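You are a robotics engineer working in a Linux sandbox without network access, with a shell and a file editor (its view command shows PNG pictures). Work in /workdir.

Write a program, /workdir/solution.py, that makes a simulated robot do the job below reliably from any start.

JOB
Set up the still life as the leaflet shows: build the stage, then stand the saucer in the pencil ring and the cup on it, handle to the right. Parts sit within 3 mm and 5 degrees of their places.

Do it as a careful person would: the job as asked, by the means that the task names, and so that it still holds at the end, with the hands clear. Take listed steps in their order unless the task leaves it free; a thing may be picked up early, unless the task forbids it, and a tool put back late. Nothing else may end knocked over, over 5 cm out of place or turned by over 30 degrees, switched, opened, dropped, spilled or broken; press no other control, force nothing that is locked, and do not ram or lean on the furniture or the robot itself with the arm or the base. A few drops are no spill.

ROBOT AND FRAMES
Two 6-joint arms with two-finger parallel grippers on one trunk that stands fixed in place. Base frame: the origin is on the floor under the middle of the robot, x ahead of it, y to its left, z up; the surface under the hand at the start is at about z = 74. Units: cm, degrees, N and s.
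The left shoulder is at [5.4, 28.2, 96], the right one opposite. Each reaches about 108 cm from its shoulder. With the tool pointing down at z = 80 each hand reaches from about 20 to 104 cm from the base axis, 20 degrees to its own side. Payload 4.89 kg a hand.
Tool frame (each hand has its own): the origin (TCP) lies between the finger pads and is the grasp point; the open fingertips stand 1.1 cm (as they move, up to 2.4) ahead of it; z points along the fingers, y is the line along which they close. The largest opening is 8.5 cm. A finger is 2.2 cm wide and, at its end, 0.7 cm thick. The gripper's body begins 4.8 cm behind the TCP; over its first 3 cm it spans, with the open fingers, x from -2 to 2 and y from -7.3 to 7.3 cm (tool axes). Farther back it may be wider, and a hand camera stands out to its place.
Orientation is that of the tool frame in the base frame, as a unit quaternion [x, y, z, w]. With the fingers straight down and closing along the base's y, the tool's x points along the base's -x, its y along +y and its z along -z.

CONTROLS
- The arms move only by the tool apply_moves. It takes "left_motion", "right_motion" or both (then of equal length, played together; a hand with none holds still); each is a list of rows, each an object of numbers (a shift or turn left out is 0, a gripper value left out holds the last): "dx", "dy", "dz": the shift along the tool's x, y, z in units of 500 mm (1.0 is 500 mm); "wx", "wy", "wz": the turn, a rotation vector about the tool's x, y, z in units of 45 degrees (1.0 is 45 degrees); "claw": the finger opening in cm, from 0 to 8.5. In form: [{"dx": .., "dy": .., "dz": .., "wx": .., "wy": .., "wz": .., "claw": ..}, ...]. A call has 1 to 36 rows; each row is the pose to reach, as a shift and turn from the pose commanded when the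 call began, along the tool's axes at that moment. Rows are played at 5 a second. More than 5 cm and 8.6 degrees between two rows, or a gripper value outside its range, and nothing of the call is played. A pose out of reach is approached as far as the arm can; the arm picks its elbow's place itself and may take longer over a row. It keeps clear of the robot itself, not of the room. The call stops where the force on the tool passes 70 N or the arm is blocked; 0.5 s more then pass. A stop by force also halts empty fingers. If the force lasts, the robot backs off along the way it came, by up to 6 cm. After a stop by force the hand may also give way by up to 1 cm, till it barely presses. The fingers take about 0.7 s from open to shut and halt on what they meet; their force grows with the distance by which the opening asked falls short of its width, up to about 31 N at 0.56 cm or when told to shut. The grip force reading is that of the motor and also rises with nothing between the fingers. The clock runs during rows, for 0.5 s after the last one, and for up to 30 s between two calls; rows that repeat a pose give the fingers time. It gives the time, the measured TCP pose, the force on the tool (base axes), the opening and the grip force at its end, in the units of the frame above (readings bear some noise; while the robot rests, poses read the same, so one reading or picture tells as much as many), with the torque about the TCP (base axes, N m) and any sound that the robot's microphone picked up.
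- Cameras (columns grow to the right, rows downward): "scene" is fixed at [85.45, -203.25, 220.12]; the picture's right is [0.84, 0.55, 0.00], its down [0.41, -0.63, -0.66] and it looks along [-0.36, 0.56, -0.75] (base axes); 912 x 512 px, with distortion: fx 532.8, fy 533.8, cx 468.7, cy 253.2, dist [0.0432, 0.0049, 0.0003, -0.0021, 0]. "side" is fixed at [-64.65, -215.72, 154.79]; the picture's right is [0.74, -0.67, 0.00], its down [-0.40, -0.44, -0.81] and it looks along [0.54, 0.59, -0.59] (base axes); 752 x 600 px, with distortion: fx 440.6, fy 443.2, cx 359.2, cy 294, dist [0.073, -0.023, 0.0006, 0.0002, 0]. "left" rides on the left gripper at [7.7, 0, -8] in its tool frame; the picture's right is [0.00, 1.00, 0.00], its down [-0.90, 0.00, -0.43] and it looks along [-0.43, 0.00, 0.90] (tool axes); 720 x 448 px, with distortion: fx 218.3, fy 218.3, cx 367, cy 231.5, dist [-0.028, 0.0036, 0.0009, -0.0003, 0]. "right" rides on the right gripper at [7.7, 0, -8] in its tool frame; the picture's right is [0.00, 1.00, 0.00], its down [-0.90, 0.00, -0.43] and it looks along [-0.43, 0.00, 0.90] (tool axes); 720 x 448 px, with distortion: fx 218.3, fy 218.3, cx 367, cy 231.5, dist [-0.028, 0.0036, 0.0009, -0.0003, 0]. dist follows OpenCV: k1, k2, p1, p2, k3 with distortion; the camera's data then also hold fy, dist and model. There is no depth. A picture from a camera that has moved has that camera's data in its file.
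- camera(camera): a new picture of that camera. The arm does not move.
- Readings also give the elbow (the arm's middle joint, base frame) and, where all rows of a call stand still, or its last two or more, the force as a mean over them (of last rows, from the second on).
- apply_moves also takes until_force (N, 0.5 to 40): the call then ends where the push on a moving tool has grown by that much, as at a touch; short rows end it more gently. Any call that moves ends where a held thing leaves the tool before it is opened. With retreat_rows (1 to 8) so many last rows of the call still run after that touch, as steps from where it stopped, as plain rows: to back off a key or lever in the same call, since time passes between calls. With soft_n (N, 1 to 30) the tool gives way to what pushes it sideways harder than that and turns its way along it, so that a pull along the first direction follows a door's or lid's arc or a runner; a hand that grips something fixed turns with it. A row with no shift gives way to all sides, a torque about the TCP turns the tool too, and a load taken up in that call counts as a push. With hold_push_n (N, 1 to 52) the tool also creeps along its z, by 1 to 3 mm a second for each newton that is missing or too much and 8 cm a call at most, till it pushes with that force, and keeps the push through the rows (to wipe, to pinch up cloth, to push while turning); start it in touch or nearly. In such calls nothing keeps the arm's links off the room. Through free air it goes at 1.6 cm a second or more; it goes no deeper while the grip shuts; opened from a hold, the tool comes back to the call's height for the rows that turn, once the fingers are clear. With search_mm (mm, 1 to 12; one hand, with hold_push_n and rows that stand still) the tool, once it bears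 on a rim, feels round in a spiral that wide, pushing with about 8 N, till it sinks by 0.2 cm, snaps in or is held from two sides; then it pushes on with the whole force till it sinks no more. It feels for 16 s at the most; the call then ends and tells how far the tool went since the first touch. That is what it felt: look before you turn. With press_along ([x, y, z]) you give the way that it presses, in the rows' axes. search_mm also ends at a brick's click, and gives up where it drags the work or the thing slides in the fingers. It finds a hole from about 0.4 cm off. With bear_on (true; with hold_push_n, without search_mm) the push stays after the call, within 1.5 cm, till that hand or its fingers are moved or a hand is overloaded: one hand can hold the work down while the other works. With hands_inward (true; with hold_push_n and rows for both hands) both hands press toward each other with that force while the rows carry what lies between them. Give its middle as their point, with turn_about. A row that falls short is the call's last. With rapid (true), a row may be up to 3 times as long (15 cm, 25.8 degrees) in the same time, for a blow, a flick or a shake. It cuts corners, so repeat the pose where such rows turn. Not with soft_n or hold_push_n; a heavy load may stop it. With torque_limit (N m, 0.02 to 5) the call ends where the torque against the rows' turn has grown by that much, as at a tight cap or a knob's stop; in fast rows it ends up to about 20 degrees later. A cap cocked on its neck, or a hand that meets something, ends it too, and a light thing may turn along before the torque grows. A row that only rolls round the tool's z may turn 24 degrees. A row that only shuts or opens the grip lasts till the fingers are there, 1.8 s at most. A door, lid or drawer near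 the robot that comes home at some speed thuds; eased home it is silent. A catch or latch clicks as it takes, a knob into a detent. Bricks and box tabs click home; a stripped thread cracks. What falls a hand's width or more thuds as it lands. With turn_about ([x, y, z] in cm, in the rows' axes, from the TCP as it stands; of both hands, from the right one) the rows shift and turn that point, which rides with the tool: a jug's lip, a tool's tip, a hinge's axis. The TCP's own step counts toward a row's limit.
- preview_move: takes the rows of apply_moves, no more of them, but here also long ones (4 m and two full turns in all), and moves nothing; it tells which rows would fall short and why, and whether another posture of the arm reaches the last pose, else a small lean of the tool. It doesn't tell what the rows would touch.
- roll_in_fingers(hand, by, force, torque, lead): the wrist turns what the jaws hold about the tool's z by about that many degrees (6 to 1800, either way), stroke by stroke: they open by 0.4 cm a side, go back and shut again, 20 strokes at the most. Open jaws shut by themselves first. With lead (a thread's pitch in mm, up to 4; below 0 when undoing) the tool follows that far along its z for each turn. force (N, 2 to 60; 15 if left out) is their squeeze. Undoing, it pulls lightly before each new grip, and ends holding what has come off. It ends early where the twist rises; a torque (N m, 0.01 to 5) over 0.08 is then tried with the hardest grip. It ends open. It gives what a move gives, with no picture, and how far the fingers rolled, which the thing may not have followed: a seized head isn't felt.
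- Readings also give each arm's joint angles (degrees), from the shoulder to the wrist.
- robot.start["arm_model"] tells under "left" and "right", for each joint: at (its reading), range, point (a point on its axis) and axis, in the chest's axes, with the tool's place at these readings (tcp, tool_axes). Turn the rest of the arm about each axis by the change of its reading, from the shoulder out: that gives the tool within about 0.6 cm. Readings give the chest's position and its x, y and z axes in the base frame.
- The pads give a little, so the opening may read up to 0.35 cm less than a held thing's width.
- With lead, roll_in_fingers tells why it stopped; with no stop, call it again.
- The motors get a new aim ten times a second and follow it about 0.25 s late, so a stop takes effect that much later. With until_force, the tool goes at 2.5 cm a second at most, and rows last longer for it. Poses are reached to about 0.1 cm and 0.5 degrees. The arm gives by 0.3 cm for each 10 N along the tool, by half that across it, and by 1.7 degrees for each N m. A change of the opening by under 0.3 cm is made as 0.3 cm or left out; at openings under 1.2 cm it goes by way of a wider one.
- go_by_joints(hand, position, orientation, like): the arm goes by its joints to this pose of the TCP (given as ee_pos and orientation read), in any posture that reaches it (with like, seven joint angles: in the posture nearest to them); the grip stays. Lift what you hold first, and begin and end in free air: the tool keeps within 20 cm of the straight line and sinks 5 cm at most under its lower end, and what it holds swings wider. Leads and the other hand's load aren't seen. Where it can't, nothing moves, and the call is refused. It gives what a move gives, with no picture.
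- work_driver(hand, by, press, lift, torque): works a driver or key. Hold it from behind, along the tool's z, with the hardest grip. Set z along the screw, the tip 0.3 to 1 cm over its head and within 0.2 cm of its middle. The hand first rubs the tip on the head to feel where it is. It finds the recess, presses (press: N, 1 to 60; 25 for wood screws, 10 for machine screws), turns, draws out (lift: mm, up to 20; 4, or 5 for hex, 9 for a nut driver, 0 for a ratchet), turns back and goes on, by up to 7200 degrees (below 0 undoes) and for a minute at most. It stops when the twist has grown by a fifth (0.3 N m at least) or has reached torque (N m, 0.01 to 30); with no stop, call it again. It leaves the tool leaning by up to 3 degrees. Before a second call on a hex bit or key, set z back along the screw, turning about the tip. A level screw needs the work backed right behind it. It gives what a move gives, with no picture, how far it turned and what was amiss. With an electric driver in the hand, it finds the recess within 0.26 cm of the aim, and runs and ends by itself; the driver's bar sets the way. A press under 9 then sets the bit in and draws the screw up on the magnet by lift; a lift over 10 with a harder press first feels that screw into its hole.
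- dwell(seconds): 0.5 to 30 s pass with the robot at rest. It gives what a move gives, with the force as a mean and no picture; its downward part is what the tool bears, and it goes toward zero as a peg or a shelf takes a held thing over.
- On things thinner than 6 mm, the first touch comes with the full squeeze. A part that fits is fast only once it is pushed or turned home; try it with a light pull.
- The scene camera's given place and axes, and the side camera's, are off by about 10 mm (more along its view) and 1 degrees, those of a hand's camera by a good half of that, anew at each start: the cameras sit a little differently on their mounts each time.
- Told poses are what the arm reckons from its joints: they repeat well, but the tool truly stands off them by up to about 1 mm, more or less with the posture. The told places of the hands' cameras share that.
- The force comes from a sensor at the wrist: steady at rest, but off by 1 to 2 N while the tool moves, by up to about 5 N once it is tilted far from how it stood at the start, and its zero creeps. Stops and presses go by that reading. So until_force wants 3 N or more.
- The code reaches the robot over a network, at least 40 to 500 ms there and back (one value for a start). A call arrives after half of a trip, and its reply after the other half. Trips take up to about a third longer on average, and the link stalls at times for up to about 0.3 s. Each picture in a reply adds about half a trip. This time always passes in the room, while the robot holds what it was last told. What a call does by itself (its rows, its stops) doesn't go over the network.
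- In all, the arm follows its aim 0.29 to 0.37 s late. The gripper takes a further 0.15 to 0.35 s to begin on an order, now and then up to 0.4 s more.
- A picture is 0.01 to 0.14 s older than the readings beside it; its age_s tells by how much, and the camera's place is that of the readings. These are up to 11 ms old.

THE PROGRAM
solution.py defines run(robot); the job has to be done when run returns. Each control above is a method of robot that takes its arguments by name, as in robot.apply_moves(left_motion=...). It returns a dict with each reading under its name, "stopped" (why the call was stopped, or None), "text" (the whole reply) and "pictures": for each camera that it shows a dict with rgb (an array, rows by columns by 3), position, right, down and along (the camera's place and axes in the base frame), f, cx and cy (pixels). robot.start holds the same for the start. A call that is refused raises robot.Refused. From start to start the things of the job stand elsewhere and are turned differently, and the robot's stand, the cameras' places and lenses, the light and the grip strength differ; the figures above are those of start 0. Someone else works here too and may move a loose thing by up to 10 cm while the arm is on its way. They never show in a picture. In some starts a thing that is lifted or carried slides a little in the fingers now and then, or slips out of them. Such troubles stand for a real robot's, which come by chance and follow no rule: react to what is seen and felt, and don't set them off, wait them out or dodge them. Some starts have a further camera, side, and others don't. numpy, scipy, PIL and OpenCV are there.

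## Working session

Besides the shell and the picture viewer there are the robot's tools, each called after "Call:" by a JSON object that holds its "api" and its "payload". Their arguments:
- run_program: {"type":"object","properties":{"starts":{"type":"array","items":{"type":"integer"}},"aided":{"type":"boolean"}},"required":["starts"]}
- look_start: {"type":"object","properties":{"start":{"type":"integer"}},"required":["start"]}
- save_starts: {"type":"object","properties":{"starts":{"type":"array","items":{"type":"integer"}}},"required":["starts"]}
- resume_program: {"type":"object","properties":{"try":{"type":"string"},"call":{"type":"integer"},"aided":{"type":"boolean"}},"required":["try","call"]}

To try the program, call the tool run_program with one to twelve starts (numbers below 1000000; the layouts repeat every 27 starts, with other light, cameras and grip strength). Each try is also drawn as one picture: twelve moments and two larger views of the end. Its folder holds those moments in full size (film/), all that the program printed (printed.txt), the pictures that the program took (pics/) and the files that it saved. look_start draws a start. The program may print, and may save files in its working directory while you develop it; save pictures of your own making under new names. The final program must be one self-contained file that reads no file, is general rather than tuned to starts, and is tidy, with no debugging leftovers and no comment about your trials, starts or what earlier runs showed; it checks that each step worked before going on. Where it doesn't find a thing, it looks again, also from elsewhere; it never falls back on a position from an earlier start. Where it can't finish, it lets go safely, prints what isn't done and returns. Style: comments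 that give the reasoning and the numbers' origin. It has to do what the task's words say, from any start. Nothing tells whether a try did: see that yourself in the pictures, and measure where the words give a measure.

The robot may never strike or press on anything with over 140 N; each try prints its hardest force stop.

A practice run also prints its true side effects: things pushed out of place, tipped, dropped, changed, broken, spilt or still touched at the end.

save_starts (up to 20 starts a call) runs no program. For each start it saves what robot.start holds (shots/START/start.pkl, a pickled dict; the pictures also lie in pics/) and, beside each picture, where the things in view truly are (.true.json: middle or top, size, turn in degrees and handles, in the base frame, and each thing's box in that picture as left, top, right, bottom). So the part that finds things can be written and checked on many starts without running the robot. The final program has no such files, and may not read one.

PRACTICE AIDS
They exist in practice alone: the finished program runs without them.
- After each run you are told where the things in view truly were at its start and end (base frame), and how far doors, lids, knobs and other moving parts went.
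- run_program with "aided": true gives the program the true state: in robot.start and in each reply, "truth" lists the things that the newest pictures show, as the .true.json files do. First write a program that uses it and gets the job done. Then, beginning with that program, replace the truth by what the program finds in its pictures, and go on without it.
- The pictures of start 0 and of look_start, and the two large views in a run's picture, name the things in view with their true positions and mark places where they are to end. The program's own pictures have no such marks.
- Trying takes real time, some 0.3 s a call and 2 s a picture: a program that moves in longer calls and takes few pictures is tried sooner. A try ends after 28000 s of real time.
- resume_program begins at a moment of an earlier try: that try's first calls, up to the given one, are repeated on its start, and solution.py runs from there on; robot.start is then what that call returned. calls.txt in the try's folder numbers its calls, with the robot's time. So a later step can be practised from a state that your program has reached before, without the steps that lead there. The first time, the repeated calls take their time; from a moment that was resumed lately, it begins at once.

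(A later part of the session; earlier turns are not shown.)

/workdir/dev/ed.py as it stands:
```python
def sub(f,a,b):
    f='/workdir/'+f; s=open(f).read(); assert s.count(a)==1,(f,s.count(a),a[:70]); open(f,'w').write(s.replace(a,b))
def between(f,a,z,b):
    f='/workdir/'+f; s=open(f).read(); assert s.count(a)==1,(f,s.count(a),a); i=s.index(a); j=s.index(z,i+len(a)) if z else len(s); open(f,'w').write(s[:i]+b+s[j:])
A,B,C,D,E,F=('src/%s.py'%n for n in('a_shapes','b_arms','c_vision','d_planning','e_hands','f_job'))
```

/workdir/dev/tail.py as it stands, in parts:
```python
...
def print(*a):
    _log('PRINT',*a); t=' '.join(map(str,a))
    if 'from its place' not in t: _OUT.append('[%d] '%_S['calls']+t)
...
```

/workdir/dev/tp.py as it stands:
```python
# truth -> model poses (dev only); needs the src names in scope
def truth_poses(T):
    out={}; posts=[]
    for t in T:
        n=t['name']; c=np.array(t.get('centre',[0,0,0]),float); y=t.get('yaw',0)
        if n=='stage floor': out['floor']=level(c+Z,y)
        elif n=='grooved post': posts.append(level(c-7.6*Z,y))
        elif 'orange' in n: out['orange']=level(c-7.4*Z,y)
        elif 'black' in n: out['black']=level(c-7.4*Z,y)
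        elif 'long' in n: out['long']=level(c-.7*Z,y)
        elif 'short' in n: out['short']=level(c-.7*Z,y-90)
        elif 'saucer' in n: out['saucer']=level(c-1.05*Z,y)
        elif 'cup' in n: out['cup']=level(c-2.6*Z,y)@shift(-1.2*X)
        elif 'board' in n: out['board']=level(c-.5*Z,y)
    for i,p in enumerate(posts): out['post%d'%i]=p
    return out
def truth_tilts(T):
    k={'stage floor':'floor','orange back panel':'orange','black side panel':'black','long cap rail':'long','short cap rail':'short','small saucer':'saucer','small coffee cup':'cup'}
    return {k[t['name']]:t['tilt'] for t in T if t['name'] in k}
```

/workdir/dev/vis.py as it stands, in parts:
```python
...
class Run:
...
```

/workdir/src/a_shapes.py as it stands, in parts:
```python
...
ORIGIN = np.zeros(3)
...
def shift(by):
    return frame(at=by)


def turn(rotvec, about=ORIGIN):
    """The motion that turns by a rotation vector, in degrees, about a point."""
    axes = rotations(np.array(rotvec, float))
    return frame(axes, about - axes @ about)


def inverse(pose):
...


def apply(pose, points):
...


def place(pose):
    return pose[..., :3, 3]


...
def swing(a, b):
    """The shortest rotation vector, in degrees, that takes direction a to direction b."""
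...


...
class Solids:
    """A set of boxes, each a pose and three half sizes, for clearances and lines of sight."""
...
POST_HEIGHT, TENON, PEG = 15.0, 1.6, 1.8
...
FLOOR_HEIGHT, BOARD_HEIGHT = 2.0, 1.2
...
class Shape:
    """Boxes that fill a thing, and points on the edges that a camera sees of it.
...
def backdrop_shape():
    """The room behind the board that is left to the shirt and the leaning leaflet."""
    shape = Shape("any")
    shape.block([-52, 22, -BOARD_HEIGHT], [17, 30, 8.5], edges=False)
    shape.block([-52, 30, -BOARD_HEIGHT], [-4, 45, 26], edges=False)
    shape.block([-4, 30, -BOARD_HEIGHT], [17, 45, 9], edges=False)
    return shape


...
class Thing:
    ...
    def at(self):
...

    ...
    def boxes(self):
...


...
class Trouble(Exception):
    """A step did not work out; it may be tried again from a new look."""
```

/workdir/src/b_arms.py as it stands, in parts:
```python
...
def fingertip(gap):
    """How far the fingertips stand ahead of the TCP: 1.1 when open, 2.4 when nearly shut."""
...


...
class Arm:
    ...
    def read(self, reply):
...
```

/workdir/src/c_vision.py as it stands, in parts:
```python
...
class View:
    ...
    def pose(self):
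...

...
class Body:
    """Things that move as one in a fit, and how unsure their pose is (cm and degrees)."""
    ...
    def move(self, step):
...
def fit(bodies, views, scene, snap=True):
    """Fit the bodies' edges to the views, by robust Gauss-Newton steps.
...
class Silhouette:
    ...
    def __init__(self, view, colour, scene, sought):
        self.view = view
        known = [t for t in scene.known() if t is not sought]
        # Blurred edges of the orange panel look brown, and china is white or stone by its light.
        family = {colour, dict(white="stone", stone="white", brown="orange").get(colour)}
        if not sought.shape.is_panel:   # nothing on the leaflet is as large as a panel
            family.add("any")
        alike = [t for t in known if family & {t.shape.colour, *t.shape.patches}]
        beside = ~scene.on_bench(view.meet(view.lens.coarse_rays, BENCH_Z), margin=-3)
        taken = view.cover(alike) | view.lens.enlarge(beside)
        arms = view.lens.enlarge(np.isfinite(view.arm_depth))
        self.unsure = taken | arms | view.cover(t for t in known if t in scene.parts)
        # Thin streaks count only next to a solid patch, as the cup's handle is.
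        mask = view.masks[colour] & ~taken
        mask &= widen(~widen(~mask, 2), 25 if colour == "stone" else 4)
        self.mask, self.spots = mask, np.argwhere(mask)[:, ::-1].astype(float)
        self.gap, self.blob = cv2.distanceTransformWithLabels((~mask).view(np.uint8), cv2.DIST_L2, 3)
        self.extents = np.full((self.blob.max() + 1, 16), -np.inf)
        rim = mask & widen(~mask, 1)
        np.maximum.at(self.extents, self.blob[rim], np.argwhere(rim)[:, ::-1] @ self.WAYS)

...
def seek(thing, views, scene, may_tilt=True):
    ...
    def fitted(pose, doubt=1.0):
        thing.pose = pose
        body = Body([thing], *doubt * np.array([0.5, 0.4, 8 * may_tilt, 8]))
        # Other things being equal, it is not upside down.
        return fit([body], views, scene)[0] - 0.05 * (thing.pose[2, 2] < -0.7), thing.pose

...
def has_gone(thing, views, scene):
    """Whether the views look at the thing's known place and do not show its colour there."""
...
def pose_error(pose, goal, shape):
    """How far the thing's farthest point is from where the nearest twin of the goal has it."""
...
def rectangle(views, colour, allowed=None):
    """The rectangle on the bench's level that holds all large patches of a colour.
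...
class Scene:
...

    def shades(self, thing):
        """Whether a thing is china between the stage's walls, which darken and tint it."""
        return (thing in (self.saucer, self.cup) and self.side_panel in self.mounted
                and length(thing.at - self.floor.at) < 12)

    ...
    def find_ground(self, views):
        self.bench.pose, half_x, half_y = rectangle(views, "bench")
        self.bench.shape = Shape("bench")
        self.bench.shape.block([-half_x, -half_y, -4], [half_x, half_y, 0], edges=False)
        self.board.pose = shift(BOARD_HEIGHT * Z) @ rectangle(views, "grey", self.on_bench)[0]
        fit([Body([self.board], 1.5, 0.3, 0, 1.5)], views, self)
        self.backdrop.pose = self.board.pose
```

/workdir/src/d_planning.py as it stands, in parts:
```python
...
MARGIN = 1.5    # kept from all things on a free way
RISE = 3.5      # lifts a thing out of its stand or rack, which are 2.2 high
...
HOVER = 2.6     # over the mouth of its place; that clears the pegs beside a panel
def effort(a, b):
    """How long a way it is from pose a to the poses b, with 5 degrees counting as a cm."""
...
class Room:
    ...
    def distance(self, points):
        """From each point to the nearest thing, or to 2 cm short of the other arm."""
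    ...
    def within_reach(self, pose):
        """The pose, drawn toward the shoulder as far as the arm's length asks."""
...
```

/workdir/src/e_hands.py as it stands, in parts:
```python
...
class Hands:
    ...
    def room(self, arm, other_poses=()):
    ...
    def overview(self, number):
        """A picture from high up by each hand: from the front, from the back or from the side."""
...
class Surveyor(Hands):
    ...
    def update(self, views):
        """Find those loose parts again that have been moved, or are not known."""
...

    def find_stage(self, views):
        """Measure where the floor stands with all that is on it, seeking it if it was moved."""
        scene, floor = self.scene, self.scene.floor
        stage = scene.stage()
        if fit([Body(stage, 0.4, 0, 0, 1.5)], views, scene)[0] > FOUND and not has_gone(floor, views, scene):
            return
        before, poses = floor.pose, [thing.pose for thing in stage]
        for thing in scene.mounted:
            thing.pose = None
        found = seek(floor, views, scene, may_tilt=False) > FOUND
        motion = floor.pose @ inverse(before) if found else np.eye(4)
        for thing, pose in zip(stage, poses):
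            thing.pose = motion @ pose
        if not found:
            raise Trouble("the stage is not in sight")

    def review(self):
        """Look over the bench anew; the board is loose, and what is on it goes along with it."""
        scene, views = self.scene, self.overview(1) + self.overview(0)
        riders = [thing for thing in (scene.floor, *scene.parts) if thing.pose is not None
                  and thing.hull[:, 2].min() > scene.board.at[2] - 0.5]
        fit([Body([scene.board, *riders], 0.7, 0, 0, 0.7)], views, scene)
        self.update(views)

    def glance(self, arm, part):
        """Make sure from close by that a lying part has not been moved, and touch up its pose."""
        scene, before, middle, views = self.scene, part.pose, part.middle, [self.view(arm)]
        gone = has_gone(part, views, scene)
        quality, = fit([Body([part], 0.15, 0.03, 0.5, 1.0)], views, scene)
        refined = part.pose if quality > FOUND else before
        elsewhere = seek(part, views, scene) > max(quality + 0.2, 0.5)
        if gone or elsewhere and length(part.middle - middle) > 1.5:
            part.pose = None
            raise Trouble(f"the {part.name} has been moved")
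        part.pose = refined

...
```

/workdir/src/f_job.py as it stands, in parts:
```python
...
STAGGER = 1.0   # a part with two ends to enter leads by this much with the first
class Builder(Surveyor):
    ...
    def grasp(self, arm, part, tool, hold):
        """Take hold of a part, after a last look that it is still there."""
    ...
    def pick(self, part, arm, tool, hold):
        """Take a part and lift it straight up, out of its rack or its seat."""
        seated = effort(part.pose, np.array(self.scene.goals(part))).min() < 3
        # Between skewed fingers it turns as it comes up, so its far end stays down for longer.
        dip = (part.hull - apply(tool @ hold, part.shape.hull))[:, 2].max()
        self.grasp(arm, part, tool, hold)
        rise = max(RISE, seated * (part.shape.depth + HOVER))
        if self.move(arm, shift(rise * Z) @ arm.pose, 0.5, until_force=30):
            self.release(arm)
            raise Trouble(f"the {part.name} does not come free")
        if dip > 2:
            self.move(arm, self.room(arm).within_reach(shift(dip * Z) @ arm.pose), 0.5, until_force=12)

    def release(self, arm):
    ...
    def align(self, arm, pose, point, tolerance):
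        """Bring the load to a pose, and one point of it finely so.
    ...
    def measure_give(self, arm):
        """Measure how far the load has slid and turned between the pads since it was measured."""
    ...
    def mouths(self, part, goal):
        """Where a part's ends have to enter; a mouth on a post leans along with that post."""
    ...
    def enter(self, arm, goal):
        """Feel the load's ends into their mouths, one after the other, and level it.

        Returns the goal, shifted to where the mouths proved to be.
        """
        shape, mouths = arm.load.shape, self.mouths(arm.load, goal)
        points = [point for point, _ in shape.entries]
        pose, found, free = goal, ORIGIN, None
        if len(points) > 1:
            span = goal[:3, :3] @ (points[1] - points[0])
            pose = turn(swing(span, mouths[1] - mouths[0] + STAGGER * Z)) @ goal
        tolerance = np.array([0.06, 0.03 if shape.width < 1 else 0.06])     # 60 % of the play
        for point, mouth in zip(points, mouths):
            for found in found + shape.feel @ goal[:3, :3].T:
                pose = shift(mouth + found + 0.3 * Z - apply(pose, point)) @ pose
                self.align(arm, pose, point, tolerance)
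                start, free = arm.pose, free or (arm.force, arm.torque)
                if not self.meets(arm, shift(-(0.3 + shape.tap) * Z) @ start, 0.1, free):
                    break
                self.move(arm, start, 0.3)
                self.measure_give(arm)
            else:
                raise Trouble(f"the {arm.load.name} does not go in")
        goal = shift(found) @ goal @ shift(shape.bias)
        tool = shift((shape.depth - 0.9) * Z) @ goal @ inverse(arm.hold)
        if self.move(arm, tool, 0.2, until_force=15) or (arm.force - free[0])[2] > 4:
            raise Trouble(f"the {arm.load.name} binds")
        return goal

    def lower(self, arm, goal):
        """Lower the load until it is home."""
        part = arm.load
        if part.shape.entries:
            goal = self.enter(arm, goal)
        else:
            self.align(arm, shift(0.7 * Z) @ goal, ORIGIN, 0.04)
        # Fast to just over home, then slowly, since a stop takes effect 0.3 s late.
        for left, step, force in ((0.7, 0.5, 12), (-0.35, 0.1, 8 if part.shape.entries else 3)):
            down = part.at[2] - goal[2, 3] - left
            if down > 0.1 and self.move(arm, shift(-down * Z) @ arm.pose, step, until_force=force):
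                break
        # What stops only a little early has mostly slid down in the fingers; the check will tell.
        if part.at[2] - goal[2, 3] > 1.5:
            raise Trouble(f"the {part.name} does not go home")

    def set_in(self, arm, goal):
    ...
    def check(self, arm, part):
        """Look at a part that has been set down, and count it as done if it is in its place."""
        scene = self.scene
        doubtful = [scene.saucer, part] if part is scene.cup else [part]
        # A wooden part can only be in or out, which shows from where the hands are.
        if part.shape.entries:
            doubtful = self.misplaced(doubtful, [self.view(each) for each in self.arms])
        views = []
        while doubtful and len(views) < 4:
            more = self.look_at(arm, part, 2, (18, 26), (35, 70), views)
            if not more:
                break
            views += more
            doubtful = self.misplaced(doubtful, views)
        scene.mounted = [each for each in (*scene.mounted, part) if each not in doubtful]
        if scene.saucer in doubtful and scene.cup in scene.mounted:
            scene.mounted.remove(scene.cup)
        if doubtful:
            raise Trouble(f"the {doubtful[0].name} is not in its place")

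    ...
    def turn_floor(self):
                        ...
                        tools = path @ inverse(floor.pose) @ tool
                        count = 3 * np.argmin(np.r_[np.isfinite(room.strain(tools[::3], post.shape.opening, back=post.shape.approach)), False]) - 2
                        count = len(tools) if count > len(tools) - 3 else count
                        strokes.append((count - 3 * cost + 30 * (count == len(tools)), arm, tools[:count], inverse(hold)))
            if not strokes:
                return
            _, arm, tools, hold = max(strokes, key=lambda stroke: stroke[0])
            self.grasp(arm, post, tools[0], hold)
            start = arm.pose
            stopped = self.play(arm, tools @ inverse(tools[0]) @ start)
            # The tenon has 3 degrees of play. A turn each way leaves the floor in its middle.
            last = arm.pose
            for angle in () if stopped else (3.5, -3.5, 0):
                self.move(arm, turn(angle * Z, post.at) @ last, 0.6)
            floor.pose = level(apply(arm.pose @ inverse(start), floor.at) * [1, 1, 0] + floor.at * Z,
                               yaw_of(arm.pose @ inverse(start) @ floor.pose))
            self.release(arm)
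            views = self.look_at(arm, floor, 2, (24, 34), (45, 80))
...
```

View /tmp/v/a.png

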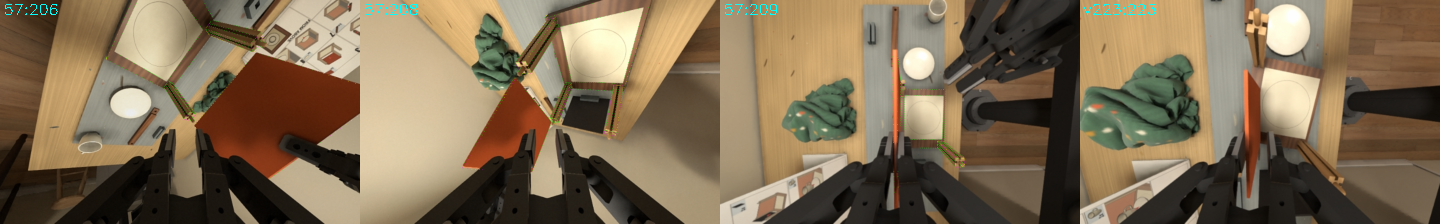

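```bash
cd /workdir && python3 - <<'E'
exec(open('/workdir/dev/ed.py').read())
# entering
sub(F,'''        pose, found, free = goal, ORIGIN, None
''','''        pose, found, free = goal, ORIGIN, (arm.force, arm.torque)
''')
sub(F,'''            pose = turn(swing(span, mouths[1] - mouths[0] + STAGGER * Z)) @ goal
''','''            pose = turn(swing(span, mouths[1] - mouths[0] + STAGGER * Z)) @ goal
        if shape.is_panel:      # it has to come straight down between the pegs
            over = shift(mouths[0] + (PEG + 0.5) * Z - apply(pose, points[0])) @ pose
            self.align(arm, over, points[0], 0.2)
''')
sub(F,'''                start, free = arm.pose, free or (arm.force, arm.torque)
''','''                start = arm.pose
''')
sub(F,'''        # What stops only a little early has mostly slid down in the fingers; the check will tell.
        if part.at[2] - goal[2, 3] > 1.5:
            raise Trouble(f"the {part.name} does not go home")
''','''        # What stops early is caught, or else it has only slid down in the fingers.
        if part.at[2] - goal[2, 3] > 0.35:
            self.measure_give(arm)
            if pose_error(part.pose, goal, part.shape)[0] > 0.6:
                raise Trouble(f"the {part.name} does not go home")
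''')
# lifting
sub(F,'''        self.grasp(arm, part, tool, hold)
        rise = max(RISE, seated * (part.shape.depth + HOVER))
''','''        # If it falls back into its rack, fingers that are still round it would drag the board along.
        depth = part.hull[:, 2].max() - apply(tool, fingertip(0) * Z)[2] + MARGIN
        rise = max(RISE, seated * (part.shape.depth + HOVER))
        self.grasp(arm, part, tool, hold)
''')
sub(F,'''        if dip > 2:
            self.move(arm, self.room(arm).within_reach(shift(dip * Z) @ arm.pose), 0.5, until_force=12)
''','''        more = max(dip, depth - rise)
        if more > 1:
            self.move(arm, self.room(arm).within_reach(shift(more * Z) @ arm.pose), 0.5, until_force=12)
''')
# phantoms
sub(C,'''        if not sought.shape.is_panel:   # nothing on the leaflet is as large as a panel
            family.add("any")
''','''''')
sub(A,'''    shape = Shape("any")''','''    shape = Shape("white")''')
sub(C,'''        # Other things being equal, it is not upside down.
        return fit([body], views, scene)[0] - 0.05 * (thing.pose[2, 2] < -0.7), thing.pose''','''        quality = fit([body], views, scene)[0] * (not scene.runs_through_post(thing))
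        # Other things being equal, it is not upside down.
        return quality - 0.05 * (thing.pose[2, 2] < -0.7), thing.pose''')
sub(C,'''    def shades(self, thing):''','''    def runs_through_post(self, thing):
        """Whether a pose has a thing over a cm deep in a post, as the floor's rim taken for a rail."""
        hull = thing.shape.hull
        core = apply(thing.pose, hull - np.clip(hull - thing.shape.middle, -1, 1))
        posts = Solids(box for post in self.mounted[:3] for box in post.boxes()[:1])
        return posts.distance(core).min() < 0

    def shades(self, thing):''')
# board and stage
sub(C,'''        self.board.pose = shift(BOARD_HEIGHT * Z) @ rectangle(views, "grey", self.on_bench)[0]
        fit([Body([self.board], 1.5, 0.3, 0, 1.5)], views, self)
        self.backdrop.pose = self.board.pose
''','''        self.board.pose = shift(BOARD_HEIGHT * Z) @ rectangle(views, "grey", self.on_bench)[0]
        fit([Body([self.board], 1.5, 0.3, 0, 1.5)], views, self)
        self.backdrop.pose = self.board.pose

    def follow_board(self, views):
        """Measure the board anew. It is loose, and what is on it goes along with it."""
        board, before = self.board, self.board.pose
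        riders = [thing for thing in (self.floor, *self.parts) if thing.pose is not None
                  and thing.hull[:, 2].min() > board.at[2] - 0.5]
        rough = rectangle(views, "grey", self.on_bench)[0]
        rough[2, 3], results = board.at[2], []
        for board.pose, doubt in ((before, 0.7), (rough, 1.5)):
            results.append((fit([Body([board], doubt, 0, 0, doubt)], views, self)[0], board.pose))
        _, board.pose = max(results, key=lambda result: result[0])
        if effort(before, board.pose) > 0.5:    # less than that is the error of these far views
            for thing in riders:
                thing.pose = board.pose @ inverse(before) @ thing.pose
''')
between(E,'''    def review(self):''','''    def glance''','''    def review(self):
        """Look over the bench anew."""
        views = self.overview(1) + self.overview(0)
        self.scene.follow_board(views)
        self.update(views)
        self.find_stage(views)

''')
sub(E,'''    def find_stage(self, views):
        """Measure where the floor stands with all that is on it, seeking it if it was moved."""
        scene, floor = self.scene, self.scene.floor
        stage = scene.stage()
''','''    def find_stage(self, views, newcomers=()):
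        """Measure where the floor stands with all that is on it, seeking it if it was moved."""
        scene, floor = self.scene, self.scene.floor
        stage = [*scene.stage(), *newcomers]
''')
sub(E,'''        for thing in scene.mounted:
            thing.pose = None''','''        for thing in stage[1:]:
            thing.pose = None''')
sub(F,'''            views += more
''','''            views += more
            self.find_stage(views, [part])
''')
E
grep -n "def guesses" -A12 src/c_vision.py | tail -3; grep -n "class Silhouette" -A16 src/c_vision.py | tail -11
cat > /tmp/t.py <<'E'
exec(open('/workdir/dev/vis.py').read())
for d in sorted(glob.glob('/workdir/runs/029*')):
    R=Run(os.path.basename(d)); n=0
    for i,F in enumerate(R.L['fits']):
        if F['bodies'][0][0][0]=='board' and len(F['bodies'][0][0])>1 and n<4:
            n+=1; V,_,F=R.fit(i,'before'); b=R.sc.board.at.copy(); R.sc.follow_board(V)
            c=[t['centre'] for k in F['views'] for t in R.V[k]['truth'] if 'life work' in t['name']][0]
            print(d[-7:],i,(b-c)[:2],(place(rectangle(V,'grey',R.sc.on_bench)[0])-c)[:2],(R.sc.board.at-c)[:2],np.round(fit([Body(R.sc.stage(),.4,0,0,1.5)],V,R.sc),2),has_gone(R.sc.floor,V,R.sc))
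E
python3 /tmp/t.py
```

```text
384-    ground = solids_of(t for t in scene.known() if t not in (thing, scene.backdrop))
385-    hull = hull[:24] - middle
386-    lever = np.maximum(length(hull[:, None] * (1 - np.eye(3))).max(0), 2)
302-        self.view = view
303-        known = [t for t in scene.known() if t is not sought]
304-        # Blurred edges of the orange panel look brown, and china is white or stone by its light.
305-        family = {colour, dict(white="stone", stone="white", brown="orange").get(colour)}
306-        alike = [t for t in known if family & {t.shape.colour, *t.shape.patches}]
307-        beside = ~scene.on_bench(view.meet(view.lens.coarse_rays, BENCH_Z), margin=-3)
308-        taken = view.cover(alike) | view.lens.enlarge(beside)
309-        arms = view.lens.enlarge(np.isfinite(view.arm_depth))
310-        self.unsure = taken | arms | view.cover(t for t in known if t in scene.parts)
311-        # Thin streaks count only next to a solid patch, as the cup's handle is.
312-        mask = view.masks[colour] & ~taken
start10 46 [ 0.12 -0.03] [0.29 1.05] [ 0.1  -0.03] [0.66] False
start10 51 [ 0.15 -0.08] [0.08 1.16] [ 0.09 -0.03] [0.65] False
start10 61 [ 0.14 -0.08] [0.16 1.49] [ 0.1  -0.03] [0.54] False
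start10 73 [ 0.17 -0.06] [0.16 1.05] [ 0.1  -0.02] [0.58] False
start11 30 [1.44 5.01] [0.4 0.1] [ 0.11 -0.07] [0.85] False
start11 195 [1.24 7.06] [0.3 1.1] [ 0.08 -0.02] [0.21] True
start11 213 [1.25 7.  ] [0.3 1.1] [ 0.08 -0.02] [0.21] True
start11 218 [1.25 7.02] [0.3 1.1] [ 0.08 -0.  ] [0.22] True
_start2 46 [0.07 0.04] [0.23 2.21] [0.03 0.03] [0.63] False
_start2 55 [0.06 0.03] [0.17 2.22] [0.05 0.01] [0.53] False
_start2 67 [ 0.05 -0.01] [0.33 2.1 ] [0.06 0.01] [0.64] False
_start2 79 [ 0.08 -0.01] [0.17 2.12] [0.05 0.01] [0.66] False
_start7 49 [ 0.01 -0.05] [-0.1  0.9] [-0.03 -0.05] [0.7] False
_start7 62 [ 0.01 -0.08] [-0.1  0.9] [-0.06 -0.04] [0.64] False
_start7 72 [ 0.04 -0.11] [-0.1  0.9] [-0.04 -0.01] [0.64] False
_start7 77 [ 0.09 -0.05] [0.23 1.  ] [-0.05 -0.03] [0.65] False
_start8 49 [0.06 0.02] [0.4 1.6] [0.06 0.  ] [0.7] False
_start8 61 [ 0.07 -0.02] [0.4 1.6] [ 0.06 -0.03] [0.24] False
_start8 78 [ 0.07 -0.05] [0.4 1.6] [ 0.08 -0.03] [0.66] False
_start8 90 [ 0.13 -0.08] [0.4 1.6] [ 0.07 -0.  ] [0.65] False
_start9 46 [ 0.03 -0.01] [-0.2  1.6] [ 0.01 -0.01] [0.63] False
_start9 56 [-0.02 -0.03] [-0.2  1.6] [-0.01 -0.02] [0.5] False
_start9 68 [-0.03 -0.03] [0.3 1.6] [-0.   -0.01] [0.53] False
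_start9 80 [-0.08 -0.05] [0.3 1.1] [-0.   -0.02] [0.58] False
```

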